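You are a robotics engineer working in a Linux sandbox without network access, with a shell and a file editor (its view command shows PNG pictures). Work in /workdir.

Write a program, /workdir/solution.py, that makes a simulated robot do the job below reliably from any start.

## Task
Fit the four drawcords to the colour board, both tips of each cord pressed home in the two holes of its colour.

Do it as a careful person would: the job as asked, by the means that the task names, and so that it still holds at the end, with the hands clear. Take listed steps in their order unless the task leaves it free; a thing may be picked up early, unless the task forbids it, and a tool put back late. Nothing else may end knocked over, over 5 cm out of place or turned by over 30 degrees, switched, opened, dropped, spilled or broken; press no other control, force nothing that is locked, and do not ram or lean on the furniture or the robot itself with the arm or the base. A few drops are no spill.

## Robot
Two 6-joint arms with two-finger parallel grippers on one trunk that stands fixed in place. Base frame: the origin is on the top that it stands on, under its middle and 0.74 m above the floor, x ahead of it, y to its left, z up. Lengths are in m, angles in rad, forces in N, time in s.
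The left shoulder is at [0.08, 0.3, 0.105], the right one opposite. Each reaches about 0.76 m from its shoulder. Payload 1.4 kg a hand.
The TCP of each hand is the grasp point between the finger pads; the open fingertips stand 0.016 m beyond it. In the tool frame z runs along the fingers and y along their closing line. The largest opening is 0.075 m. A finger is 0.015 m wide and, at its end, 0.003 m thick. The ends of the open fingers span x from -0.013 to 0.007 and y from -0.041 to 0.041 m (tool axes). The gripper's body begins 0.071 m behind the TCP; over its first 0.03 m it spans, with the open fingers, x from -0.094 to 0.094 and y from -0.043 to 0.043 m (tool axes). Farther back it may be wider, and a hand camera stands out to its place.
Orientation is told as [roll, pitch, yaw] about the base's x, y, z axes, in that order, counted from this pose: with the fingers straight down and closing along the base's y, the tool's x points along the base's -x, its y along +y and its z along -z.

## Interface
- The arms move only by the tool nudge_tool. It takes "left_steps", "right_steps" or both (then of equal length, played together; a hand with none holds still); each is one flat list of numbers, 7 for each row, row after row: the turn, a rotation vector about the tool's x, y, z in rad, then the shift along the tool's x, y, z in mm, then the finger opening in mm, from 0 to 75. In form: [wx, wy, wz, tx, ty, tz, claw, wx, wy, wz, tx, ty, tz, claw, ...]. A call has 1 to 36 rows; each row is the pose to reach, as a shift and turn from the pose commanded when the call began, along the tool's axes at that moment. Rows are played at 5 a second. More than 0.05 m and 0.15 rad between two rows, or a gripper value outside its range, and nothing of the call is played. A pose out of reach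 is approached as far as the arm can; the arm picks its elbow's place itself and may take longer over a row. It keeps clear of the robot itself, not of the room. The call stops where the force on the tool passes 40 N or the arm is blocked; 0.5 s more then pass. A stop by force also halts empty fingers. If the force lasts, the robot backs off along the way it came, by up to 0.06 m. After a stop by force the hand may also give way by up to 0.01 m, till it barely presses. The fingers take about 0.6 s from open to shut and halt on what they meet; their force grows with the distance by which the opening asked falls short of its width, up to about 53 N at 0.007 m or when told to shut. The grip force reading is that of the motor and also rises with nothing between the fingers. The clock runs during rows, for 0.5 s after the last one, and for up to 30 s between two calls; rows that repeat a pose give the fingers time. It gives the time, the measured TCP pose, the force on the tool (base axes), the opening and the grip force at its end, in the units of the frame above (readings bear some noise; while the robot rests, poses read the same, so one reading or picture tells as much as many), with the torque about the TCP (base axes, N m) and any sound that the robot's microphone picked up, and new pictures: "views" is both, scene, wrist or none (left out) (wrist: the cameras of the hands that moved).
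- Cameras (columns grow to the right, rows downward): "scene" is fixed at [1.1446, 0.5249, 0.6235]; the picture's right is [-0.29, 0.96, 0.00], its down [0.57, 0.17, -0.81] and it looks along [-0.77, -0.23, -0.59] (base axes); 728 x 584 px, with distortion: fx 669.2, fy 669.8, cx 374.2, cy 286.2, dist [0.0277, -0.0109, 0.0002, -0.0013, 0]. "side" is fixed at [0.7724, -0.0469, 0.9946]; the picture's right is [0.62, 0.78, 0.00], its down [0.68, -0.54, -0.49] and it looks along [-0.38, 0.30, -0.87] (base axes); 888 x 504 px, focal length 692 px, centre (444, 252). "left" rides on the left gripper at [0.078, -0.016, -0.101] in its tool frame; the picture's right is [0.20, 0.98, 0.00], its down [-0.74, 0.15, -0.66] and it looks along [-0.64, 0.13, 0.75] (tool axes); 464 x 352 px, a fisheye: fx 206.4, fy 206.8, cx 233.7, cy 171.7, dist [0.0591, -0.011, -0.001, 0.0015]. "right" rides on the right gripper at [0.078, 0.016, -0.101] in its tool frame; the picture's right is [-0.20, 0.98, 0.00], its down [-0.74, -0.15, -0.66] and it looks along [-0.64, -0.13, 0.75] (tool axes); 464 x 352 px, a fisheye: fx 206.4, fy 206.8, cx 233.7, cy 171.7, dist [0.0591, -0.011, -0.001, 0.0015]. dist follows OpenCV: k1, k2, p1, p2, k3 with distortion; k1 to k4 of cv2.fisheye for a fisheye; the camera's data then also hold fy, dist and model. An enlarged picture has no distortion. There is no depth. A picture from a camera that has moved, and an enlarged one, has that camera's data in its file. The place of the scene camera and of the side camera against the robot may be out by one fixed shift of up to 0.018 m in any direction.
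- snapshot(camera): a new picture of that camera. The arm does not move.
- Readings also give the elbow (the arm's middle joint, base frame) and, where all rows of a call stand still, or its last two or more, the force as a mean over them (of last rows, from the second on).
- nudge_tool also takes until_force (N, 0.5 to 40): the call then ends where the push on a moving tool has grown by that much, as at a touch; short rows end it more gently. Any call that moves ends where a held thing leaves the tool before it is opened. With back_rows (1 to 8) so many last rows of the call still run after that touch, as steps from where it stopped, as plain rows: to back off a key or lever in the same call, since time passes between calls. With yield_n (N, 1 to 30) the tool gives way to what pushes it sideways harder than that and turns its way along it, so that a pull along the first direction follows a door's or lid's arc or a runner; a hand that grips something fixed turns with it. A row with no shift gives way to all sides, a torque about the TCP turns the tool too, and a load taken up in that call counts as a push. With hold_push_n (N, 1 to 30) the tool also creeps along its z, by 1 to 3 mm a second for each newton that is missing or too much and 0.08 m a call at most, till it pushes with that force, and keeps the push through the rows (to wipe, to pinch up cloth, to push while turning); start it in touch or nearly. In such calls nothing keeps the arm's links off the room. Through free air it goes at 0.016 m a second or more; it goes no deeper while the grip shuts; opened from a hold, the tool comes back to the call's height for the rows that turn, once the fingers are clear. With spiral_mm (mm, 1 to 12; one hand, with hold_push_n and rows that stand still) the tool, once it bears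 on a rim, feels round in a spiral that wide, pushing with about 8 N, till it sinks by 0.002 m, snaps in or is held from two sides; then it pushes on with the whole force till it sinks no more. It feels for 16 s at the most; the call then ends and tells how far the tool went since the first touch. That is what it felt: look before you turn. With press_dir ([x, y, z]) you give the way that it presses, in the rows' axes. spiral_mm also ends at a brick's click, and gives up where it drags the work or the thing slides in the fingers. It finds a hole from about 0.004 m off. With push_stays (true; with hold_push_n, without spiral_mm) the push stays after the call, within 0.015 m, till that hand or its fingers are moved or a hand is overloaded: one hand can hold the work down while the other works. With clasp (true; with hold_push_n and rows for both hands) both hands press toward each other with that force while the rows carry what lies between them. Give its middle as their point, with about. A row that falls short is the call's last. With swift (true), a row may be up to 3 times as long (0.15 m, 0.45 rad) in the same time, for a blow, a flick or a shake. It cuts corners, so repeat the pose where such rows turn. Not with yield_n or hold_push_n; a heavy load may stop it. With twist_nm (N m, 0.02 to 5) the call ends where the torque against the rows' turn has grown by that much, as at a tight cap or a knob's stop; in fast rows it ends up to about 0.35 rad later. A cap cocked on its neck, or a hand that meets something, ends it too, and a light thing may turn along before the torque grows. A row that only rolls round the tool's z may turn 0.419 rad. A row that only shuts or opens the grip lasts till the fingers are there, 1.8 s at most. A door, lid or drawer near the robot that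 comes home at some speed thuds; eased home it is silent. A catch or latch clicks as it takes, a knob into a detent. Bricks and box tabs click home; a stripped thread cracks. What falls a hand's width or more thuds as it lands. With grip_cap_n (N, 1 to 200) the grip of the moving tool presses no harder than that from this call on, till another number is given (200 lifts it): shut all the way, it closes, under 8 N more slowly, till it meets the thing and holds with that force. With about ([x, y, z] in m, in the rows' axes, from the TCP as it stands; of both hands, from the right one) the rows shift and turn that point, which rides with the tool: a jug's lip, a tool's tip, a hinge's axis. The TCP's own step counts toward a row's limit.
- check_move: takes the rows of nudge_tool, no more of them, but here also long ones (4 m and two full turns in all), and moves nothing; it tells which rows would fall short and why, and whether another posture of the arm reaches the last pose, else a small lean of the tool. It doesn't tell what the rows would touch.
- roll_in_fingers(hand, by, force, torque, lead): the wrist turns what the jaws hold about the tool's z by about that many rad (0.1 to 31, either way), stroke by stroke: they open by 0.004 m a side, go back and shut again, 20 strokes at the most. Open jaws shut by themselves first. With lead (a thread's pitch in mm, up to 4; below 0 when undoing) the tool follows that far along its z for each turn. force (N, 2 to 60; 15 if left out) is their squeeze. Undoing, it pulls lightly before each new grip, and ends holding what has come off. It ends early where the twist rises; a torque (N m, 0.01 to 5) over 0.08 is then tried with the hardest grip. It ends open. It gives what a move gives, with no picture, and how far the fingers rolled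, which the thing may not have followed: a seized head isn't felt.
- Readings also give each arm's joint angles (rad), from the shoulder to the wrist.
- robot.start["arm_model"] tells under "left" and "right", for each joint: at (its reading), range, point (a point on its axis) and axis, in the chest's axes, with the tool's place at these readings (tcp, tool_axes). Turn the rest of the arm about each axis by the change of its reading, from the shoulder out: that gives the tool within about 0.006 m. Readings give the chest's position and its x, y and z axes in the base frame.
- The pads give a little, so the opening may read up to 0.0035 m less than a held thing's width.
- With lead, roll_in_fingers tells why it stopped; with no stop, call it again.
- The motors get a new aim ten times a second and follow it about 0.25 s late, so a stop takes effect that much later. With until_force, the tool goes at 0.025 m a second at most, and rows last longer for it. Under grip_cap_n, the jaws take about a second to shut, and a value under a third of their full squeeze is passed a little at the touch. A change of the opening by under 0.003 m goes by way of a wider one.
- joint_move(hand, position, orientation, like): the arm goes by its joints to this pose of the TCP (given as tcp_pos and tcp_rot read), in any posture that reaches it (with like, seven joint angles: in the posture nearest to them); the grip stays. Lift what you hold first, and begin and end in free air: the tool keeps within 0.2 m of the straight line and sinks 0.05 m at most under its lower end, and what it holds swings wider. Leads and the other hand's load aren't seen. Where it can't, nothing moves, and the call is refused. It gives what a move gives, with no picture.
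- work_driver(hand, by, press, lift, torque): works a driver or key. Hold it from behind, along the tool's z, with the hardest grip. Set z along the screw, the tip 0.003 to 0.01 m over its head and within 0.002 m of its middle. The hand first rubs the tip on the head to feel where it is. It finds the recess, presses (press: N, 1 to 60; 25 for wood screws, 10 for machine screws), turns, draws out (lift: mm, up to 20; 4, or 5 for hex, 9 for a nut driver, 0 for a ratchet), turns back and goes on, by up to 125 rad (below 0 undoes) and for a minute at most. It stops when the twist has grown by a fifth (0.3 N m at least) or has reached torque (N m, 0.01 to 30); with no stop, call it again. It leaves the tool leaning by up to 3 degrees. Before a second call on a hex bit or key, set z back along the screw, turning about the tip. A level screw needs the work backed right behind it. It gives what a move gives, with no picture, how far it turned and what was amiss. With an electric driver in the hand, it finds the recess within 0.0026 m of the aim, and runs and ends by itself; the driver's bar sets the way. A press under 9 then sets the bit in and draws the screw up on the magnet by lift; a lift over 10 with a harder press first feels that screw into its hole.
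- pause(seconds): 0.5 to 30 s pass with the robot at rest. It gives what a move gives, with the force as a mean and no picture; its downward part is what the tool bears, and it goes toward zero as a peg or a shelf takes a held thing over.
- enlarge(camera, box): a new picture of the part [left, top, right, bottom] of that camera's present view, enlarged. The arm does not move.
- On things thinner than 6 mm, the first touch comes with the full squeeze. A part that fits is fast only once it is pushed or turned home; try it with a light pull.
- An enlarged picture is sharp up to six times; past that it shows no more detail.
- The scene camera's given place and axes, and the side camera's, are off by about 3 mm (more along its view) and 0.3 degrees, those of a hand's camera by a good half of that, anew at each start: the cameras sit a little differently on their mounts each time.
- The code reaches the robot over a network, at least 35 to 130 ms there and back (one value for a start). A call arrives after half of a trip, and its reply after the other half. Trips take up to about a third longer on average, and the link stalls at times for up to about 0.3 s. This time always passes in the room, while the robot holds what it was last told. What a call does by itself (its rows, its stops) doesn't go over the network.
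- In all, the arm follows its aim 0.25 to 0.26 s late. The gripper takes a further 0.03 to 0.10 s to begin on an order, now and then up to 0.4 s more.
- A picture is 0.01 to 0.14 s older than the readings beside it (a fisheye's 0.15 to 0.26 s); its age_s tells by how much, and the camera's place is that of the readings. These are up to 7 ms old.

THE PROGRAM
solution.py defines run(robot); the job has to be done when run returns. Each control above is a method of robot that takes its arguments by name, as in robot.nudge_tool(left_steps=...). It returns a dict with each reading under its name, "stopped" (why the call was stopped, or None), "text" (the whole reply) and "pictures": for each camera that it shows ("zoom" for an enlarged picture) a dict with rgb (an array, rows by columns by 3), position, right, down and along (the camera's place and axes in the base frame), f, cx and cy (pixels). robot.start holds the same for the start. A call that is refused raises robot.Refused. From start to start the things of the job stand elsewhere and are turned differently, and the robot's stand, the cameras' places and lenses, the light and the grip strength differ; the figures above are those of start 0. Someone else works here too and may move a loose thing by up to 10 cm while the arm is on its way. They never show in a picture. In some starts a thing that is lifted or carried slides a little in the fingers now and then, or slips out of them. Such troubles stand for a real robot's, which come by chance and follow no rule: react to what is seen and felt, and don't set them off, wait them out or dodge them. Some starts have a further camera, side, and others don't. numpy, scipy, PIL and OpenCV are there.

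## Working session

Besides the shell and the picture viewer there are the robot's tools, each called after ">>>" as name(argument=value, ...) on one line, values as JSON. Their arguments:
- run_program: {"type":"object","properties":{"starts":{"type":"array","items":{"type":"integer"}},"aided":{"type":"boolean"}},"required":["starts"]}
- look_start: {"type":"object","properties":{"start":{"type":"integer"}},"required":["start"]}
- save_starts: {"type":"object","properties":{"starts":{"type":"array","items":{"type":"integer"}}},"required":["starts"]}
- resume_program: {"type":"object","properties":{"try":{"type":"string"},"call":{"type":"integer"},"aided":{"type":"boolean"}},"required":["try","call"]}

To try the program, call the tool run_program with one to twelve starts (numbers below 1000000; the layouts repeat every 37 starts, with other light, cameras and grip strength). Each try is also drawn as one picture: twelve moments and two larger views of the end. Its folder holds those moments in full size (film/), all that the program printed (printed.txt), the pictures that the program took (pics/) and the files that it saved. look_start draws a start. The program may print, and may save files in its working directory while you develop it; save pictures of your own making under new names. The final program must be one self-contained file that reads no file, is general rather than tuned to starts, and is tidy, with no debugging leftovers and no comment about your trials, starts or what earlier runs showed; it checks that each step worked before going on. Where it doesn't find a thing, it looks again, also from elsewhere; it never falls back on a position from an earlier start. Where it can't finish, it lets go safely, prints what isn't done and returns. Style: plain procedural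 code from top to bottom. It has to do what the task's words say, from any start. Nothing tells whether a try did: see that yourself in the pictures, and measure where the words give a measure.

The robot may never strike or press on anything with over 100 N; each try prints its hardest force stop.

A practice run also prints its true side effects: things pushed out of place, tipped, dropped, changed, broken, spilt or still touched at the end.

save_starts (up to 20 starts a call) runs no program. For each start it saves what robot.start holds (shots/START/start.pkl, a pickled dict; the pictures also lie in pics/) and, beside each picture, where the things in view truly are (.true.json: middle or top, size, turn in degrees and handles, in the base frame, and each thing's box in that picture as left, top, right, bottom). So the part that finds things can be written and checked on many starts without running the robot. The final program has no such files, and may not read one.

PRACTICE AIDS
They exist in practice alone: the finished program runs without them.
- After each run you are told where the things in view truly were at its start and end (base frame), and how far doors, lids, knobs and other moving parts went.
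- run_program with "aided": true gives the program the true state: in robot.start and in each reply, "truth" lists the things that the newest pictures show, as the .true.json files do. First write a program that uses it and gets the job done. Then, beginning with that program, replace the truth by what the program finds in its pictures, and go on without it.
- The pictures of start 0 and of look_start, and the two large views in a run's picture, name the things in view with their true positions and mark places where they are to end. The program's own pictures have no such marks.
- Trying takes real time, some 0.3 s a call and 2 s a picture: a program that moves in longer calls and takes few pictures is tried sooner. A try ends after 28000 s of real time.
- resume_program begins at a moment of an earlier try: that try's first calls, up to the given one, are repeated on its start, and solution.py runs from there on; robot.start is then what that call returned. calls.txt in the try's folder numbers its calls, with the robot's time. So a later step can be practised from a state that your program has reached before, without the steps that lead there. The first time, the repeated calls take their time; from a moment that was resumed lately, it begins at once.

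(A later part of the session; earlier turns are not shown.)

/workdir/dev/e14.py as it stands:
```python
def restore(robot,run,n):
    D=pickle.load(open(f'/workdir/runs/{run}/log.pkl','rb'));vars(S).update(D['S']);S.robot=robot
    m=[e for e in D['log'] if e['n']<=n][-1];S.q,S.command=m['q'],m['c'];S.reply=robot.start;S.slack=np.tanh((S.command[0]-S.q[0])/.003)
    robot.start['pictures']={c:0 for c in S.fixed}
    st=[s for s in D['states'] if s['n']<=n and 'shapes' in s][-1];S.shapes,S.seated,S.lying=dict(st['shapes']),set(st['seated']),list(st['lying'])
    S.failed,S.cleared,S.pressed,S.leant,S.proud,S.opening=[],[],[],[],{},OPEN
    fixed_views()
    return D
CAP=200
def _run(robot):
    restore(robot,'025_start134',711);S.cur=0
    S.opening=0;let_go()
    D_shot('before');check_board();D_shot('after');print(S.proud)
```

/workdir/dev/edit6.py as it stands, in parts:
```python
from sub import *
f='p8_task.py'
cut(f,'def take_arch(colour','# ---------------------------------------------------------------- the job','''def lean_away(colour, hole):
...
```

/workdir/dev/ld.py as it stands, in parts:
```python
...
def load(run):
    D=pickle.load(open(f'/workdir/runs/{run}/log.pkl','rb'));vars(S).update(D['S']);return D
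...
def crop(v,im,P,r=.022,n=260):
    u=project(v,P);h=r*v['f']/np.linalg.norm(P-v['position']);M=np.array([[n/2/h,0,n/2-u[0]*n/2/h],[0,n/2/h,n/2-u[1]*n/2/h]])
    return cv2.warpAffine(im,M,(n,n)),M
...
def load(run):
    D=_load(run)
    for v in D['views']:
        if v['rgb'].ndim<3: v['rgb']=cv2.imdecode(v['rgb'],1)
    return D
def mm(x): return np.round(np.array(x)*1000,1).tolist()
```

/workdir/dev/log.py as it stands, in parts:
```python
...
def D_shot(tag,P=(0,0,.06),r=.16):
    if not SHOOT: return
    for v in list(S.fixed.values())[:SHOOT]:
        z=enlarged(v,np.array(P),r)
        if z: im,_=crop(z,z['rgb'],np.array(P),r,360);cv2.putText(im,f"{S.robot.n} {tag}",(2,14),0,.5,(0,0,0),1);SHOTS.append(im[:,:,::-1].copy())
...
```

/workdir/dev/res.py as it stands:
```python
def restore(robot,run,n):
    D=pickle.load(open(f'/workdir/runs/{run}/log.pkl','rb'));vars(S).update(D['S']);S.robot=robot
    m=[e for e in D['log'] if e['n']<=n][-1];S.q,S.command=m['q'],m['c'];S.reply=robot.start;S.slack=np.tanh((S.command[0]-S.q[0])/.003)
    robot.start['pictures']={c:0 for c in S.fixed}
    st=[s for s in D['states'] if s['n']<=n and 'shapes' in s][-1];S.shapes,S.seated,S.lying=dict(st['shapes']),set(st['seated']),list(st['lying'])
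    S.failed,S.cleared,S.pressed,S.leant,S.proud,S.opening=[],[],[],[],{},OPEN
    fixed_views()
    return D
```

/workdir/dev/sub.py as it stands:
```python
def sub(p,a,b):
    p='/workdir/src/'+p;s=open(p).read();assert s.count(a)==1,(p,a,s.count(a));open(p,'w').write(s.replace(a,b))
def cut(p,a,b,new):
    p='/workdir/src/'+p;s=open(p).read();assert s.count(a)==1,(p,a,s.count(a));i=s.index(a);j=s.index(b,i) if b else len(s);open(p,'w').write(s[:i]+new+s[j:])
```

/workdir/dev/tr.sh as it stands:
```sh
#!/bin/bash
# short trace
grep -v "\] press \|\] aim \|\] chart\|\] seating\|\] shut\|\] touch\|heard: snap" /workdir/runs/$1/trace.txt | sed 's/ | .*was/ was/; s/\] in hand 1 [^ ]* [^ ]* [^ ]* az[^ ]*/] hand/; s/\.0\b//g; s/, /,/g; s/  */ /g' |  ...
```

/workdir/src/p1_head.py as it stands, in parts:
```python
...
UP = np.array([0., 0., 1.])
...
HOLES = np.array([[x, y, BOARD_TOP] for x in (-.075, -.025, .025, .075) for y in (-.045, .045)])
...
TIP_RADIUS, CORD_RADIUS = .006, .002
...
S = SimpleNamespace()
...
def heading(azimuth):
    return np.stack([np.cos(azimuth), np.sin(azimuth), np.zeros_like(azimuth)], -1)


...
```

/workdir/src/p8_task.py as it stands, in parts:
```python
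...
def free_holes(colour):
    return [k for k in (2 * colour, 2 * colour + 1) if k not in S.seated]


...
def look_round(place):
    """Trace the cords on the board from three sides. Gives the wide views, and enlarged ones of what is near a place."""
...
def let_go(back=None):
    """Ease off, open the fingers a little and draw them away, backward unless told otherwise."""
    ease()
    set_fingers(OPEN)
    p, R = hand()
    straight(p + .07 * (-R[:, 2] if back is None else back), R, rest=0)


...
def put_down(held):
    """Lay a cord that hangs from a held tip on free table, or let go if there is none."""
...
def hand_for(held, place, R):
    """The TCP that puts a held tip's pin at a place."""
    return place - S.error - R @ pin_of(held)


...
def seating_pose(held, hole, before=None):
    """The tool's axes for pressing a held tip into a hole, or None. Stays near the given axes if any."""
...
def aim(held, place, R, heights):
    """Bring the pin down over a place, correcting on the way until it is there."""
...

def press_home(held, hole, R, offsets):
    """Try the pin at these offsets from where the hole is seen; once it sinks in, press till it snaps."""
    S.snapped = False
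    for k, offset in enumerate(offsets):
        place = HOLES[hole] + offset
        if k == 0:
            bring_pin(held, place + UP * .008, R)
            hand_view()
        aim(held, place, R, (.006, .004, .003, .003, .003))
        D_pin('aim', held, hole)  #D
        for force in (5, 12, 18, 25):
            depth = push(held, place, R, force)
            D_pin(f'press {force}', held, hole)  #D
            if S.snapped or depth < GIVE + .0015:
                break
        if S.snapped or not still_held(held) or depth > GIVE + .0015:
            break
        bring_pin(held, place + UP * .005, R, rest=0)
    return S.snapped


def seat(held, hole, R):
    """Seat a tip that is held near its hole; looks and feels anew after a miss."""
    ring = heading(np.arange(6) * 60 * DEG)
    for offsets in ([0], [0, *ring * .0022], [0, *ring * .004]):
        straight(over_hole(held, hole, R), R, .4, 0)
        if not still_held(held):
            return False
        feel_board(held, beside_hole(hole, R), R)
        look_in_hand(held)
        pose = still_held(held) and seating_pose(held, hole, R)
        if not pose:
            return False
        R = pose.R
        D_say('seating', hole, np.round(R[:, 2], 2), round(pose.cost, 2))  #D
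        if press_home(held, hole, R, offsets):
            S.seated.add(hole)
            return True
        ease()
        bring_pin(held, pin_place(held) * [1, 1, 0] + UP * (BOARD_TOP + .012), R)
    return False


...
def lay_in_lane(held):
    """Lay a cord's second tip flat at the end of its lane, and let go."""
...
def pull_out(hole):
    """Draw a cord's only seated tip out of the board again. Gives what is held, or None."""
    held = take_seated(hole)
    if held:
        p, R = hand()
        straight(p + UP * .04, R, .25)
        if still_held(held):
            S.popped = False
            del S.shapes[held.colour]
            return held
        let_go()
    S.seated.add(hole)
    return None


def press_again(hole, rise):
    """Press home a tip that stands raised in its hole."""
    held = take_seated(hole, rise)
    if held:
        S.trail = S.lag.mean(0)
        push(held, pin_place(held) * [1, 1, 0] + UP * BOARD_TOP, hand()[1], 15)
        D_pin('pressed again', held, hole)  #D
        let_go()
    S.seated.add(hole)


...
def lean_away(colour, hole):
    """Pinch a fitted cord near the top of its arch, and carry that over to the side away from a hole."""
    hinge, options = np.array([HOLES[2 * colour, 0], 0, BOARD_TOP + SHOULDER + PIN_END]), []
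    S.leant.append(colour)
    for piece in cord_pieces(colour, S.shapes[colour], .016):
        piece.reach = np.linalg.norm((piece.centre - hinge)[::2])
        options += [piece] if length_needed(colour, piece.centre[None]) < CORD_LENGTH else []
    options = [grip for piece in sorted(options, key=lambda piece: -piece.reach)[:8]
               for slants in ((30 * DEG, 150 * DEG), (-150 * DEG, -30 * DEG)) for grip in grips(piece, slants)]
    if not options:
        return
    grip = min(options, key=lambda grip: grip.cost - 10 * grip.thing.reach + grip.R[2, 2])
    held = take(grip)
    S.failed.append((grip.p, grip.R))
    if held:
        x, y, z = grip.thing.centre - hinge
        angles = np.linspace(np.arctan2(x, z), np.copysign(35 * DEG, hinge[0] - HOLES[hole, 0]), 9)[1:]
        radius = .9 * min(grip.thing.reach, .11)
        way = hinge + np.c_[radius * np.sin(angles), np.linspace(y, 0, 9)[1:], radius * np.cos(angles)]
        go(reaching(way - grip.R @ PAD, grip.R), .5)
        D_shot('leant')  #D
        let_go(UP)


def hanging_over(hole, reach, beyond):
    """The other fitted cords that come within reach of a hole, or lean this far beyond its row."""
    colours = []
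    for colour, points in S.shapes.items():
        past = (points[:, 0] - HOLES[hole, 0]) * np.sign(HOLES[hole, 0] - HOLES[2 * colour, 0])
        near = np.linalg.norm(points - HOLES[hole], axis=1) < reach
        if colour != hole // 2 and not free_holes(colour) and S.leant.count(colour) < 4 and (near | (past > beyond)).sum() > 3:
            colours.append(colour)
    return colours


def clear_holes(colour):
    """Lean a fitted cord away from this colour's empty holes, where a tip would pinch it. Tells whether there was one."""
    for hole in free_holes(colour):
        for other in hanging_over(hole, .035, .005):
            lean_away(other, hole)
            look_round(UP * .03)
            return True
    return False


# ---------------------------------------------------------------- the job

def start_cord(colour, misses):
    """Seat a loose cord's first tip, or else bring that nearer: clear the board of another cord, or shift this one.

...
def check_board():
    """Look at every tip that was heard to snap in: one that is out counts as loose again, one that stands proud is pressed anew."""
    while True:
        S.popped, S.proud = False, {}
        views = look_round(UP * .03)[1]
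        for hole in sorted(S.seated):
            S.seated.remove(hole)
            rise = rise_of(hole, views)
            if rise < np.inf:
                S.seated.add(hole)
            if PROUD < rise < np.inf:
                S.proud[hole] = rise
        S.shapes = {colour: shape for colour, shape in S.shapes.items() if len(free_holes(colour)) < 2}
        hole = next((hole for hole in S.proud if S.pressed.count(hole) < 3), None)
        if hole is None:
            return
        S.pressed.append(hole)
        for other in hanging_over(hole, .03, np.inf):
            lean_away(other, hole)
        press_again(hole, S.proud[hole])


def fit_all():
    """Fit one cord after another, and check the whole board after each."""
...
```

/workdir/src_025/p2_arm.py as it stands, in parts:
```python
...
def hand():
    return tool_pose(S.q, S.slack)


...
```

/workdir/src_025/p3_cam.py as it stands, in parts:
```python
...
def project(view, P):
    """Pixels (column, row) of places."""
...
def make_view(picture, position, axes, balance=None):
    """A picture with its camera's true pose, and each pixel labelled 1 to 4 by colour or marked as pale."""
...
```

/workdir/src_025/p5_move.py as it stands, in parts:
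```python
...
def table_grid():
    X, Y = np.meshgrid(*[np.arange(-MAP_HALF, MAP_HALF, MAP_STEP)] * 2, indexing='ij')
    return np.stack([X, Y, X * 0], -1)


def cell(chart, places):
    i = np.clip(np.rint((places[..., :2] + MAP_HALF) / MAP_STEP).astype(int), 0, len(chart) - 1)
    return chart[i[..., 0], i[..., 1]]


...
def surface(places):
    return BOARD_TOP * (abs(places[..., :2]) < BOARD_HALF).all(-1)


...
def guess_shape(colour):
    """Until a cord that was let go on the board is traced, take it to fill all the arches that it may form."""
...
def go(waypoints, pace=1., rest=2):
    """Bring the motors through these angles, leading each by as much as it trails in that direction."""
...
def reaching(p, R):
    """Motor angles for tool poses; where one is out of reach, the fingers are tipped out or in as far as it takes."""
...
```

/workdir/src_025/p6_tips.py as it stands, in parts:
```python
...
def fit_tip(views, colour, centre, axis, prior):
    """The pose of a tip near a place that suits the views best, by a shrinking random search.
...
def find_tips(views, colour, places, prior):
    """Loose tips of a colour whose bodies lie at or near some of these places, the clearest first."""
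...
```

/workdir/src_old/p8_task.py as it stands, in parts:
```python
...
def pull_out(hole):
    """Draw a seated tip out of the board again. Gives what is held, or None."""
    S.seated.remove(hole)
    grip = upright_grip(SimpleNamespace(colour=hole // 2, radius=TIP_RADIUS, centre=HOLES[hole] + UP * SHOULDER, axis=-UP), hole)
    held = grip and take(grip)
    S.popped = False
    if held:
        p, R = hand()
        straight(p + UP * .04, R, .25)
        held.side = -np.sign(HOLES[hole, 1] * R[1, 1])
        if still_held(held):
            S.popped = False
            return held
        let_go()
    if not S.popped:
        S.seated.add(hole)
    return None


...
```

```bash
cd /workdir; cat > dev/edit7.py <<'EOF'
from sub import *
f='p8_task.py'
sub(f,'''        for other in hanging_over(hole, .03, np.inf):
            lean_away(other, hole)
        press_again(hole, S.proud[hole])
''','''        if S.pressed.count(hole) == 2 and hanging_over(hole, .03, np.inf):
            take_off(hole)
        else:
            press_again(hole, S.proud[hole])
''')
sub(f,'''S.pressed.count(hole) < 3''','''S.pressed.count(hole) < 4''')
sub(f,'''    """Draw a cord's only seated tip out of the board again. Gives what is held, or None."""''','''    """Draw a seated tip out of the board again. Gives what is held, or None."""''')
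sub(f,'''            S.popped = False
            del S.shapes[held.colour]
''','''            S.popped = False
            if hole ^ 1 not in S.seated:
                del S.shapes[held.colour]
''')
sub(f,'''def press_again(hole, rise):''','''def take_off(hole):
    """Undo a cord's fitting as far as this hole, so that another cord that is pinched there can be cleared away."""
    outer = hole - hole % 2
    held = outer in S.seated and pull_out(outer)
    if held:
        lay_in_lane(held)
    if hole != outer and outer not in S.seated:
        look_round(HOLES[hole])
        held = pull_out(hole)
        if held:
            put_down(held)


def press_again(hole, rise):''')
sub(f,'''        if colour != hole // 2 and not free_holes(colour) and S.leant.count(colour) < 4 and (near | (past > beyond)).sum() > 3:''','''        if colour != hole // 2 and not free_holes(colour) and (near | (past > beyond)).sum() > 3:''')
sub(f,'''            lean_away(other, hole)
            look_round(UP * .03)
            return True
''','''            if S.leant.count(other) < 4:
                lean_away(other, hole)
                look_round(UP * .03)
                return True
''')
sub(f,'''one that stands proud is pressed anew."""''','''one that stands proud is pressed anew.

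    If that does not help and another cord lies at its foot, it is taken out.
    """''')
EOF
cd dev; python3 edit7.py; cd ..; cat dev/res.py > dev/e14.py; cat >> dev/e14.py <<'EOF'
CAP=600
def _run(robot):
    restore(robot,'025_start134',711);S.cur=0
    S.opening=0;let_go();S.pressed=[0]
    check_board();D_shot('out');fit_all();D_shot('after');print(S.proud)
    S.pressed=[];S.cur=2;take_off(5);D_shot('off');check_board();fit_all();D_shot('after');print(S.proud)
EOF
dev/build.sh side 2 dev/e14.py
```

```text
(no output)
```

>>> resume_program(try="025_start134", call=711, aided=true)

```text
start 134: the program ran to its end; ended at 2030 s after 600 calls; force stops 0; side effects: blue drawcord is still touched; picture: runs/029_start134/film.png
truly, at the start (base frame, m): green drawcord middle [0.55, 0.449, 0.003]; green cord tip middle [0.582, 0.372, 0.006], turned 36.0 degrees; green cord tip middle [0.616, 0.397, 0.006], turned 36.0 degrees; red drawcord middle [0.385, 0.139, 0.003]; red cord tip middle [0.449, 0.085, 0.006], turned 65.0 degrees; red cord tip middle [0.467, 0.123, 0.006], turned 65.0 degrees; blue drawcord middle [0.633, 0.557, 0.003]; blue cord tip middle [0.676, 0.485, 0.006], turned 45.0 degrees; blue cord tip middle [0.705, 0.515, 0.006], turned 45.0 degrees; orange drawcord middle [0.428, 0.205, 0.003]; orange cord tip middle [0.487, 0.192, 0.006], turned 57.0 degrees; orange cord tip middle [0.51, 0.227, 0.006], turned 57.0 degrees; stock carton middle [0.272, 0.675, 0.06], turned 41.0 degrees; mailer right front ear middle [0.107, -0.21, 0.002], turned to -0.0 degrees (shut 90.0, open 0.0); mailer right inner wall middle [0.098, -0.1, 0.002], turned to 0.0 degrees (shut 90.0, open 0.0); mailer right wall top middle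 [0.076, -0.122, 0.002], turned to 0.0 degrees (shut 90.0, open 0.0)
truly, at the end (base frame, m): green drawcord middle [0.332, 0.326, 0.045]; green cord tip middle [0.352, 0.32, 0.029], turned -24.0 degrees; green cord tip middle [0.23, 0.337, 0.008], turned -60.0 degrees; red drawcord middle [0.398, 0.332, 0.053]; red cord tip middle [0.451, 0.292, 0.03], turned -122.0 degrees; red cord tip middle [0.387, 0.355, 0.029], turned -29.0 degrees; blue drawcord middle [0.338, 0.508, 0.011]; blue cord tip middle [0.373, 0.519, 0.008], turned 148.0 degrees; blue cord tip middle [0.287, 0.546, 0.007], turned -26.0 degrees; orange drawcord middle [0.467, 0.388, 0.065]; orange cord tip middle [0.458, 0.426, 0.029], turned -10.0 degrees; orange cord tip middle [0.522, 0.362, 0.03], turned -22.0 degrees; stock carton middle [0.272, 0.675, 0.06], turned 41.0 degrees; mailer right front ear middle [0.107, -0.21, 0.002], turned to -0.0 degrees (shut 90.0, open 0.0); mailer right inner wall middle [0.098, -0.1, 0.002], turned to 0.0 degrees (shut 90.0, open 0.0); mailer right wall top middle [0.076, -0.122, 0.002], turned to 0.0 degrees (shut 90.0, open 0.0)
truly, parts that move: mailer right front ear turns from 90 (shut) to 0 (open) degrees: -0 at the start, -0 to -0 on the way, -0 at the end; mailer right inner wall turns from 90 (shut) to 0 (open) degrees: 0 at the start, 0 to 0 on the way, 0 at the end; mailer right wall top turns from 90 (shut) to 0 (open) degrees: 0 at the start, 0 to 0 on the way, 0 at the end; mailer front wall turns from 90 (shut) to 0 (open) degrees: 0 at the start, 0 to 0 on the way, 0 at the end; mailer right outer wall turns from 90 (shut) to 0 (open) degrees: -0 at the start, -0 to -0 on the way, -0 at the end
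capped
calls 600 pictures 297 cpu 169 no side [1, 2, 3, 6, 7]
```

```bash
cd /workdir; dev/tr.sh 029_start134 150 | grep -v "\] check .* 1.00 -\?0\.\|\] down\|\] shapes"
```

```text
[14 1094s] check 0 1.00 2.1 1 g[-73,-45,31] az96 tilt1 p[0.38 0.43 0.59 0.62] b0.03 e[0,-2,0]/4 
[14 1094s] take 0.006 slant 30 cost 0.18 [ 0.49 0.09 -0.87] [-80.8,-46,43.2]
[18 1104s] again 1 g[-74,-45,29] az-28 tilt0 p[0.13 0.37] b0.01 e[-1,-2,-2]/4 
 ! 22 1112.3 None ['heard: pop']
[35 1128s] check 5 1.00 1.2 1 b[25,46,30] az-68 tilt1 p[0.53 0.51 0.48 0. ] b0.01 e[-1,-1,-1]/5 
[36 1128s] ===== green
[46 1148s] second 1 g[-62,-19,33] az-120 tilt57 p[0. 0.34 0.25 0.69] b0.04 e[-2,-2,1]/60 
[46 1148s] take 0.002 slant -67 cost 0.06 [ 0.26 -0.03 -0.97] [-83,-40,67.2]
[77 1206s] second 1 g[-37,-26,33] az-91 tilt51 p[0. 0.69 0.26 0.61] b0.12 e[0,-2,0]/53 
[77 1206s] take 0.002 slant 97 cost 0.19 [ 0.54 0.37 -0.75] [-47.9,-12.7,43.7]
 ! 88 1234 None ['heard: pop']
[98 1248s] seated [1,2,3,4,5,6,7]
[108 1263s] check 2 0.00 -0.5 1 r[-27,-44,28] az-73 tilt2 p[ 0.32 0.27 -0.04 -0.27] b0.47 e[26,27,-3]/62 
[108 1263s] check 5 1.00 1.5 1 b[25,47,31] az-47 tilt1 p[0.52 0.53 0.48 0. ] b0.01 e[-1,-1,0]/5 
[108 1263s] take 0.006 slant 25 cost 1.17 [ 0.27 0.32 -0.91] [21.7,41.1,45.1]
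[112 1274s] again 1 b[24,46,30] az-62 tilt0 p[0.11 0.37] b0.00 e[-2,-2,-1]/5 
[126 1294s] check 1 1.00 -0 1 g[-75,44,29] az179 tilt0 p[0.51 0.4 0.57 0. ] b0.01 e[-1,-3,0]/1 
[126 1294s] check 5 1.00 1.2 1 b[25,46,30] az-73 tilt1 p[0.31 0.52 0.5 0. ] b0.01 e[-1,-2,-1]/5 
[126 1294s] ===== red
[136 1308s] second 1 r[-51,-69,28] az-149 tilt93 p[0. 0. 0.54 0.59] b0.09 e[0,-1,-1]/95 
[136 1308s] take 0.002 slant -149 cost 0.24 [ 0.28 -0.5 -0.82] [17.8,-30.4,73.7]
[168 1360s] second 0 [[-24,48,29,3]]
[172 1370s] examine 1 r[-52,-69,29] az-148 tilt94 p[0.61 0.64] b0.09 e[0,-2,0]/95 
[172 1370s] take 0.002 slant -128 cost 0 [ 0.11 -0.24 -0.97] [19.7,-33.6,75.2]
[204 1412s] second 0 [[-24,47,29,3]]
[208 1423s] examine 1 r[-52,-69,29] az-149 tilt95 p[0.61 0.57] b0.09 e[-1,-2,0]/95 
[208 1423s] take 0.002 slant -86 cost 0.03 [ 0.08 -0.25 -0.97] [12.6,-16.2,76.3]
[239 1468s] second 0 [[-24,47,29,3]]
[243 1478s] examine 1 r[-52,-69,29] az-149 tilt97 p[0.61 0.65] b0.09 e[-1,-2,0]/95 
[243 1478s] take 0.002 slant -77 cost 0.06 [ 0.09 -0.15 -0.98] [13.8,-17.7,77.1]
[274 1524s] second 0 [[-24,47,29,3]]
[278 1534s] examine 1 r[-52,-69,29] az-149 tilt94 p[0.61 0.66] b0.09 e[0,-1,0]/93 
[278 1534s] take 0.006 slant 30 cost 0.63 [ 0.32 0.38 -0.87] [-28.8,40.5,43.2]
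[282 1542s] again 1 r[-25,45,29] az-84 tilt0 p[0. 0.4] b0.00 e[-1,-2,0]/3 
 ! 286 1550.4 None ['heard: pop']
[299 1578s] hand tilt1 p[0. 0.41] b0.01 e[-1,-2,0]/4 was [-2.2,0,17.1] 31 now [-1.6,0.5,17.3] 31 0 
[322 1609s] second 1 r[40,75,30] az76 tilt52 p[0.9 0.95 0.9 0.82] b0.02 e[-1,-3,0]/53 
[322 1609s] take 0.006 slant 37 cost 0.34 [ 0.22 0.21 -0.95] [36.2,68.5,44.9]
[327 1622s] again 1 r[39,75,31] az75 tilt53 p[0.81 0.64] b0.02 e[-2,-3,1]/53 
[341 1653s] hand tilt2 p[0. 0.33] b0.00 e[0,-1,0]/7 was [-5.1,0,18.9] 39 now [-5,0.3,18.9] 37 0 
[354 1673s] seated [1,2,3,4,5,6,7]
[364 1683s] check 2 1.00 1.1 1 r[-24,-45,30] az-156 tilt2 p[0.43 0.54 0.37 0.65] b0.01 e[-1,-2,0]/3 
[364 1683s] check 4 1.00 2 1 b[25,-44,31] az-43 tilt2 p[0.56 0.46 0.24 0.64] b0.04 e[-1,-2,-1]/3 
[364 1683s] check 5 1.00 2.5 1 b[25,46,32] az-16 tilt0 p[0.52 0.54 0.51 0. ] b0.01 e[-1,-2,0]/3 
[364 1683s] take 0.006 slant 25 cost 0.65 [ 0.39 0.22 -0.89] [20.6,-48,45.5]
[368 1691s] again 1 b[25,-45,31] az128 tilt0 p[0. 0.4] b0.00 e[-1,-2,-1]/3 
[372 1700s] pressed again [-0.5,-2.7,-11.1] F [0.6,0.3,14.3]
[385 1716s] check 5 1.00 1.9 1 b[25,45,31] az-48 tilt1 p[0.29 0.53 0.49 0. ] b0.01 e[-1,-2,-1]/3 
[385 1716s] take 0.006 slant 25 cost 1.01 [ 0.39 0.22 -0.89] [20.6,-48,43.5]
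[389 1724s] again 1 b[25,-45,29] az-168 tilt0 p[0. 0.4] b0.00 e[-1,-2,0]/3 
 ! 393 1732.9 None ['heard: pop']
[406 1747s] take 0.006 slant 25 cost 0.31 [-0. -0.42 -0.91] [25,50.1,43.6]
[410 1756s] again 1 b[25,46,30] az157 tilt1 p[0.33 0.38] b0.01 e[-1,-2,-2]/3 
 ! 415 1765 None ['heard: pop']
[433 1801s] check 3 1.00 -0 1 r[-25,45,29] az174 tilt1 p[0.44 0.37 0.48 0. ] b0.01 e[0,-2,0]/2 
[433 1801s] ===== blue
[433 1801s] take 0.002 slant -76 cost 0 [ 0.09 -0.15 -0.98] [37.7,20.8,54.7]
[455 1836s] take 0.002 slant -146 cost 0.15 [ 0.15 -0.21 -0.97] [75.7,-27.1,77.4]
[477 1870s] take 0.002 slant -143 cost 0 [ 0.12 -0.32 -0.94] [69.6,-24.5,79]
[498 1903s] take 0.002 slant -57 cost 0.12 [ 0.35 -0.15 -0.93] [29.6,28.3,59.8]
[528 1943s] rough 1 b[94,146,6] az11 tilt88 p[0.5] b0.13 e[0,0,-2]/97 
[529 1943s] examine 5 b[94,145,7] az4 tilt95 p[0.83] b0.03 e[0,-1,-1]/97 | b[84,138,15] az4 tilt95 p[0.81] b0.03 e[-10,-8,7]/97 
[533 1947s] examine 3 b[93,144,7] az2 tilt97 p[0.44 0.71] b0.01 e[-1,-2,-1]/97 | b[32,220,22] az13 tilt82 p[0.71 0. ] b0.03 e[-19,-17,16]/90 
[533 1947s] shift to [158.4,95,18.9] from [189.6,151.8,183.9] cost 0.02 True
[533 1947s] take 0.002 slant -130 cost -0.39 [ 0.6 0.24 -0.77] [97.2,199.6,15.9]
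[554 1983s] rough 0 [[84,172,8,97],[41,256,6,90]]
[561 1987s] rough 0 [[84,172,8,97],[41,256,6,90]]
[568 1991s] rough 2 b[39,254,6] az12 tilt89 p[0.52] b0.03 e[-2,-1,0]/90 | b[83,171,7] az8 tilt89 p[0.51] b0.03 e[-1,-1,-1]/97 
[569 1991s] examine 3 b[39,253,7] az15 tilt86 p[0.81] b0.02 e[-2,-3,1]/90 | b[27,245,14] az76 tilt38 p[0.7] b0.02 e[-14,-11,8]/90 
[573 1997s] examine 1 b[40,254,6] az12 tilt90 p[0.44 0.81] b0.03 e[-1,-2,0]/90 
[576 1997s] examine 2 b[82,171,7] az7 tilt98 p[0.81 0.19] b0.03 e[-1,-1,-1]/97 | b[36,137,46] az15 tilt88 p[ 0.78 -0. ] b0.04 e[-48,-35,38]/97 
[576 1997s] take 0.006 slant 40 cost 0.15 [ 0.76 0.1 -0.64] [67.1,168.8,14.7]
[580 2004s] again 1 b[83,170,7] az7 tilt96 p[0.82 0.79] b0.04 e[-1,-1,-1]/96 
[590 2012s] rough 1 b[37,255,6] az16 tilt90 p[0.5] b0.09 e[-2,-1,0]/90 
[591 2012s] examine 4 b[82,179,6] az25 tilt93 p[0.82] b0.03 e[-1,-1,-2]/98 | b[32,252,7] az-164 tilt96 p[0.7] b0.04 e[-7,-4,1]/90 
[595 2017s] examine 2 b[37,254,6] az10 tilt89 p[0.35 0.81] b0.03 e[-2,-2,0]/90 | b[18,254,31] az8 tilt64 p[-0.12 0.53] b0.12 e[-21,-2,25]/90 
[595 2017s] shift to [153.8,77.8,19.7] from [189.9,168.1,184.7] cost 0.94 False
[595 2017s] take 0.002 slant -120 cost 0.48 [ 0.5 -0.01 -0.87] [49.1,167.5,16.7]
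```

View /workdir/runs/029_start134/shots0.jpg

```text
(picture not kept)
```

```bash
cd /workdir; cat > dev/edit8.py <<'EOF'
from sub import *
f='p8_task.py'
sub(f,'''        if S.pressed.count(hole) == 2 and hanging_over(hole, .03, np.inf):
            take_off(hole)
''','''        if S.pressed.count(hole) == 2:
            seat_anew(hole)
''')
sub(f,'''S.pressed.count(hole) < 4''','''S.pressed.count(hole) < 3''')
cut(f,'def take_off(hole):','def press_again(hole, rise):','''def seat_anew(hole):
    """Draw out a tip that will not go home, and put it straight back."""
    held = pull_out(hole)
    pose = held and seating_pose(held, hole, hand()[1])
    if pose:
        seat(held, hole, pose.R)
    if held:
        let_go()
        guess_shape(held.colour)


''')
sub(f,'''def press_home(held, hole, R, offsets):''','''def sweep_round(held, hole, R):
    """Push any cord that lies by a hole aside with the pin."""
    t = np.linspace(0, 1, 25)[1:]
    way = HOLES[hole] + UP * .002 + heading(4 * np.pi * t) * np.minimum(.036 * t, .018)[:, None]
    aim(held, HOLES[hole], R, (.008, .003))
    go(reaching(hand_for(held, way, R), R), .3, 0)
    D_shot('swept', HOLES[hole], .06)  #D


def press_home(held, hole, R, offsets):''')
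sub(f,'''        if press_home(held, hole, R, offsets):
''','''        if hole in S.pressed:
            sweep_round(held, hole, R)
        if press_home(held, hole, R, offsets):
''')
sub(f,'''one that stands proud is pressed anew.

    If that does not help and another cord lies at its foot, it is taken out.
    """''','''one that stands proud is pressed anew.

    If that does not help, a cord may be pinched under it, and it is seated anew.
    """''')
cut(f,'def hanging_over(hole','# ---------------------------------------------------------------- the job','''def clear_holes(colour):
    """Lean a fitted cord away from this colour's empty holes, where a tip would pinch it. Tells whether there was one."""
    for hole in free_holes(colour):
        for other, points in S.shapes.items():
            beyond = (points[:, 0] - HOLES[hole, 0]) * np.sign(HOLES[hole, 0] - HOLES[2 * other, 0]) > .005
            near = np.linalg.norm(points - HOLES[hole], axis=1) < .035
            if not free_holes(other) and S.leant.count(other) < 3 and (near | beyond).sum() > 3:
                lean_away(other, hole)
                look_round(UP * .03)
                return True
    return False


''')
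sub(f,'''grip.cost - 10 * grip.thing.reach + grip.R[2, 2])''','''grip.cost - 10 * grip.thing.reach + 2 * grip.R[2, 2])''')
sub(f,'''        D_shot('leant')  #D
        let_go(UP)''','''        D_shot('leant')  #D
        let_go()''')
EOF
cd dev; python3 edit8.py; cd ..; cat dev/res.py > dev/e14.py; cat >> dev/e14.py <<'EOF'
CAP=220
def _run(robot):
    restore(robot,'025_start134',711);S.cur=0
    S.opening=0;let_go();S.pressed=[0]
    check_board();D_shot('after');print(S.proud)
    S.pressed+=[5,5];S.cur=2;seat_anew(5);check_board();D_shot('after');print(S.proud)
EOF
dev/build.sh side 2 dev/e14.py
```

```text
(no output)
```

>>> resume_program(try="025_start134", call=711, aided=true)

```text
start 134: the program ran to its end; ended at 1314 s after 140 calls; force stops 0; side effects: none; picture: runs/030_start134/film.png
truly, at the start (base frame, m): green drawcord middle [0.55, 0.449, 0.003]; green cord tip middle [0.582, 0.372, 0.006], turned 36.0 degrees; green cord tip middle [0.616, 0.397, 0.006], turned 36.0 degrees; red drawcord middle [0.385, 0.139, 0.003]; red cord tip middle [0.449, 0.085, 0.006], turned 65.0 degrees; red cord tip middle [0.467, 0.123, 0.006], turned 65.0 degrees; blue drawcord middle [0.633, 0.557, 0.003]; blue cord tip middle [0.676, 0.485, 0.006], turned 45.0 degrees; blue cord tip middle [0.705, 0.515, 0.006], turned 45.0 degrees; orange drawcord middle [0.428, 0.205, 0.003]; orange cord tip middle [0.487, 0.192, 0.006], turned 57.0 degrees; orange cord tip middle [0.51, 0.227, 0.006], turned 57.0 degrees; stock carton middle [0.272, 0.675, 0.06], turned 41.0 degrees; mailer right front ear middle [0.107, -0.21, 0.002], turned to -0.0 degrees (shut 90.0, open 0.0); mailer right inner wall middle [0.098, -0.1, 0.002],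 turned to 0.0 degrees (shut 90.0, open 0.0); mailer right wall top middle [0.076, -0.122, 0.002], turned to 0.0 degrees (shut 90.0, open 0.0)
truly, at the end (base frame, m): green drawcord middle [0.372, 0.293, 0.103]; green cord tip middle [0.352, 0.32, 0.029], turned -25.0 degrees; green cord tip middle [0.416, 0.257, 0.029], turned 101.0 degrees; red drawcord middle [0.411, 0.291, 0.053]; red cord tip middle [0.451, 0.291, 0.029], turned 67.0 degrees; red cord tip middle [0.388, 0.354, 0.029], turned -24.0 degrees; blue drawcord middle [0.424, 0.351, 0.058]; blue cord tip middle [0.422, 0.391, 0.031], turned -10.0 degrees; blue cord tip middle [0.487, 0.327, 0.03], turned 114.0 degrees; orange drawcord middle [0.452, 0.389, 0.043]; orange cord tip middle [0.458, 0.426, 0.029], turned -10.0 degrees; orange cord tip middle [0.522, 0.362, 0.029], turned -19.0 degrees; stock carton middle [0.272, 0.675, 0.06], turned 41.0 degrees; mailer right front ear middle [0.107, -0.21, 0.002], turned to -0.0 degrees (shut 90.0, open 0.0); mailer right inner wall middle [0.098, -0.1, 0.002], turned to 0.0 degrees (shut 90.0, open 0.0); mailer right wall top middle [0.076, -0.122, 0.002], turned to 0.0 degrees (shut 90.0, open 0.0)
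truly, parts that move: mailer right front ear turns from 90 (shut) to 0 (open) degrees: -0 at the start, -0 to -0 on the way, -0 at the end; mailer right inner wall turns from 90 (shut) to 0 (open) degrees: 0 at the start, 0 to 0 on the way, 0 at the end; mailer right wall top turns from 90 (shut) to 0 (open) degrees: 0 at the start, 0 to 0 on the way, 0 at the end; mailer front wall turns from 90 (shut) to 0 (open) degrees: 0 at the start, 0 to 0 on the way, 0 at the end
{}
{5: np.float64(0.001639603420418221)}
calls 140 pictures 55 cpu 28 no side [0, 1, 2, 3, 4, 5, 6, 7]
```

```bash
cd /workdir; grep -v "\] check .* 1.00 -\?0\.\|\] down\|\] shapes" runs/030_start134/trace.txt | cut -c1-130
```

```text
[14 1094s] check 0 1.00 2.2 1 g[-73, -45, 31] az98 tilt1 p[0.37 0.44 0.61 0.62] b0.03 e[0, -2, 0]/4 
[14 1094s] take 0.006 slant 30 cost 0.18 [ 0.49  0.09 -0.87] [-80.8, -46.0, 43.2]
[18 1104s] again 1 g[-74, -45, 29] az-43 tilt0 p[0.15 0.37] b0.01 e[-1, -3, -2]/4 
[21 1109s] shut [0.6, 0.2, 0.8] F [-2.0, -1.5, 3.5] open 0.0117
   ! 22 1111.8 None ['heard: pop']
[25 1116s] touch 2.8 [-2.8, -0.8, 9.4]
[29 1118s] in hand 1 g[-83, -35, 47] az-19 tilt0 p[0.   0.28] b0.03 e[-1, -2, 0]/4 | was [-2.4, 0.0, 14.5] 30 now [-2.0, 0.3, 14.7
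[29 1118s] seating 0 [ 0.5   0.09 -0.86] 0.17
[38 1132s] aim [0.0, -0.5, 2.5] F [0.1, 0.5, 1.4]
[39 1134s] press 5 [0.4, -0.1, -6.2] F [-0.9, -0.1, 7.5]
   ! 40 1136.6 None ['heard: snap']
[40 1137s] press 12 [-0.6, 0.8, -11.6] F [-0.5, 0.4, 13.7]
[54 1159s] take 0.006 slant 30 cost 0.36 [-0.   -0.5  -0.87] [25.0, 50.9, 43.2]
[58 1171s] again 1 b[24, 46, 28] az-26 tilt1 p[0.33 0.35] b0.01 e[-2, -2, -3]/5 
[61 1176s] shut [0.6, 0.5, 1.7] F [-1.7, 0.8, 4.8] open 0.0118
   ! 62 1178.9 None ['heard: pop']
[65 1184s] touch 4.2 [0.5, 1.1, 7.1]
[69 1185s] in hand 1 b[25, 41, 43] az-52 tilt1 p[0.42 0.28] b0.01 e[0, -1, 0]/2 | was [-1.1, 0.0, 14.6] 30 now [0.1, -0.2, 14.3] 2
[69 1185s] seating 5 [ 0.04 -0.49 -0.87] 0.6
[77 1198s] aim [0.0, 0.1, 3.8] F [2.2, 1.1, -0.4]
[78 1201s] press 5 [1.5, 3.3, -3.6] F [-0.6, 0.0, 6.6]
[79 1203s] press 12 [1.0, 4.1, -8.3] F [-1.5, -0.2, 12.0]
[80 1205s] press 18 [0.3, 4.7, -9.0] F [-0.6, -0.8, 18.6]
[81 1207s] press 25 [-5.1, 4.4, -14.8] F [-1.7, -0.5, 23.9]
[86 1216s] touch 2.0 [-4.2, 1.4, 11.0]
[90 1217s] in hand 1 b[21, 39, 42] az-167 tilt1 p[0.47 0.26] b0.01 e[-1, -1, 1]/2 | was [0.3, -0.2, 13.9] 29 now [0.8, 0.2, 13.8] 
[90 1217s] seating 5 [ 0.04 -0.49 -0.87] 0.6
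[98 1230s] aim [0.3, 0.1, 2.8] F [-1.0, -0.6, 1.0]
[99 1232s] press 5 [-0.2, 1.2, -5.5] F [-2.4, 0.0, 8.3]
[100 1235s] press 12 [-1.4, 1.9, -8.4] F [-4.5, 0.2, 15.0]
[101 1237s] press 18 [-2.5, 2.5, -9.6] F [-3.1, 2.2, 22.9]
   ! 102 1238.8 None ['heard: snap']
[102 1239s] press 25 [-5.7, 3.9, -14.9] F [-3.8, -0.4, 26.7]
[116 1264s] check 5 1.00 1.7 1 b[25, 46, 31] az-77 tilt1 p[0.45 0.49 0.49 0.4 ] b0.02 e[-1, -1, 0]/3 
[116 1264s] take 0.006 slant 30 cost 0.53 [-0.17 -0.47 -0.87] [27.0, 50.5, 44.8]
[120 1275s] again 1 b[25, 46, 31] az-162 tilt1 p[0.41 0.36] b0.03 e[0, -1, 0]/3 
[123 1281s] shut [1.5, 0.8, 1.9] F [-1.3, 0.3, 2.1] open 0.0116
[124 1284s] pressed again [0.3, 3.2, -9.7] F [1.3, 1.1, 13.2]
[139 1310s] check 5 1.00 1.6 1 b[25, 46, 31] az-5 tilt0 p[0.49 0.5  0.48 0.39] b0.02 e[-1, -2, 0]/3 
```

View /workdir/runs/030_start134/shots0.jpg

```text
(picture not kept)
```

```bash
cd /workdir; cat > dev/edit9.py <<'EOF'
from sub import *
f='p8_task.py'
sub(f,'''    for offsets in ([0], [0, *ring * .0022], [0, *ring * .004]):''','''    for attempt, offsets in enumerate(([0], [0, *ring * .0022], [0, *ring * .004])):''')
sub(f,'''        if hole in S.pressed:''','''        if hole in S.pressed or attempt == 2:''')
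EOF
cd dev; python3 edit9.py; cd ..; sed -n 67,81p runs/025_start134/trace.txt | cut -c1-200; ls runs/025_start134/pics | sed -n 1,400p | grep -v json | awk -F_ '$1>=228 && $1<=266' | tr '\n' ' '; sed -n 228,266p runs/025_start134/calls.txt | tr '\n' ';'
```

```text
[228 343s] ===== blue
[237 348s] chart [566, 505, 488, 0] [0, 0, 0, 0]
[237 348s] rough 0  [[272, -65, 6, 90], [314, -65, 6, 90]]
[246 352s] chart [561, 556, 490, 0] [0, 0, 0, 0]
[246 352s] rough 0  [[272, -65, 6, 90], [314, -65, 6, 90]]
[255 358s] chart [560, 435, 487, 0] [0, 0, 0, 0]
[255 358s] rough 0  [[272, -65, 6, 90], [314, -65, 6, 90]]
[257 362s] rough 0  [[272, -65, 6, 90], [314, -65, 6, 90]]
[259 365s] rough 0  [[272, -65, 6, 90], [314, -65, 6, 90]]
[261 370s] rough 0  [[272, -65, 6, 90], [314, -65, 6, 90]]
[263 373s] rough 2 b[313, -66, 6] az-89 tilt88 p[0.77] b0.04 e[-1, -1, 0]/90 | b[271, -65, 6] az-88 tilt88 p[0.72] b0.07 e[-1, 0, 0]/90 
[266 373s] examine 3 b[313, -66, 6] az-88 tilt88 p[0.77 0.95] b0.04 e[-1, -2, 0]/90 | b[271, -66, 6] az-88 tilt88 p[0.77 0.92] b0.04 e[-1, -1, 0]/90 
[266 373s] shift to [-30.2, 182.3, 18.3] from [139.1, 136.6, 183.3] cost 0.89 False
[266 373s] take 0.002 slant -135 cost 0.34 [ 0.63 -0.33 -0.71] [297.8, 69.2, 15.3]
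[270 387s] down [2.2, 2.6, 2.7] F [-6.5, -2.9, 1.2] open 0.0319
234_left.png 235_zoom.png 236_zoom.png 238_left.png 251_left.png 252_zoom.png 254_left.png 255_zoom.png 256_zoom.png 258_left.png 259_zoom.png 262_scene.png 263_side.png 264_zoom.png 265_left.png 266_zoom.png 228 343.2 s enlarge;229 347.7 s nudge_tool;230 347.8 s snapshot;231 348.0 s snapshot;232 348.2 s enlarge;233 348.4 s snapshot;234 348.6 s enlarge;235 348.8 s enlarge;236 348.9 s enlarge;237 349.0 s enlarge;238 352.4 s nudge_tool;239 352.5 s snapshot;240 352.7 s snapshot;241 353.0 s enlarge;242 353.2 s snapshot;243 353.5 s enlarge;244 353.6 s enlarge;245 353.7 s enlarge;246 353.8 s enlarge;247 357.7 s nudge_tool;248 357.7 s snapshot;249 357.9 s snapshot;250 358.2 s enlarge;251 358.4 s snapshot;252 358.6 s enlarge;253 358.8 s enlarge;254 358.9 s enlarge;255 359.0 s enlarge;256 362.1 s nudge_tool;257 362.2 s snapshot;258 365.1 s nudge_tool;259 365.2 s snapshot;260 369.5 s nudge_tool;261 369.5 s snapshot;262 373.1 s nudge_tool;263 373.2 s snapshot;264 373.9 s snapshot;265 374.0 s enlarge;266 374.2 s enlarge;
```

```bash
cd /workdir; cat > dev/t18.py <<'EOF'
exec(open('/workdir/dev/ld.py').read())
import json
D=load('025_start134')
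fs=sorted(glob.glob('/workdir/runs/025_start134/pics/*_scene.png'));print([f[-13:] for f in fs])
f=fs[3];rgb=cv2.imread(f)[:,:,::-1].copy()
fx=S.fixed['scene'];v=make_view(dict(fx,rgb=rgb),fx['position'],fx['axes'])
P=np.array([.29,-.04,.006]);print(project(v,P),np.linalg.norm(P-v['position']))
lab=np.array([[90,90,90],[0,200,0],[255,0,0],[0,0,255],[255,160,0]],np.uint8)[v['label']];lab[v['pale']]=230
a,_=crop(v,rgb,P,.1,584);b,_=crop(v,lab,P,.1,584)
cv2.imwrite('/workdir/viz/m1.png',np.hstack([rgb,a,b])[:,:,::-1])
table = table_grid()[S.open_table > -.03];table[:, 2] = surface(table) + TIP_RADIUS
S.seated={6,7}
print(cell(S.open_table,np.array([[.272,-.065,0],[.314,-.065,0]])))
for c in (2,0,1):
  print(c,[(mm(t.centre),t.proof,t.bare) for t in find_tips([v],c,table,lying_flat)])
t=fit_tip([v],2,np.array([.272,-.061,.006]),None,lying_flat);print(mm(t.centre),t.axis,t.proof,t.bare)
EOF
python3 dev/t18.py
```

```text
['000_scene.png', '001_scene.png', '008_scene.png', '031_scene.png', '035_scene.png', '262_scene.png', '271_scene.png', '280_scene.png', '315_scene.png', '507_scene.png', '606_scene.png']
[518.7452 176.3681] 1.356190713616917
[0.069 0.027]
2 []
0 [([165.2, -84.5, 7.2], array([0.4992], dtype=float32), array([0.1171], dtype=float32))]
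1 [([-172.1, -187.8, 6.1], array([0.7006], dtype=float32), array([0.0023], dtype=float32)), ([-133.5, -173.5, 6.6], array([0.6622], dtype=float32), array([0.0047], dtype=float32))]
[269.5, -64.6, 7.4] [-0.2767 -0.9432  0.1837] [0.3213] [0.1354]
```

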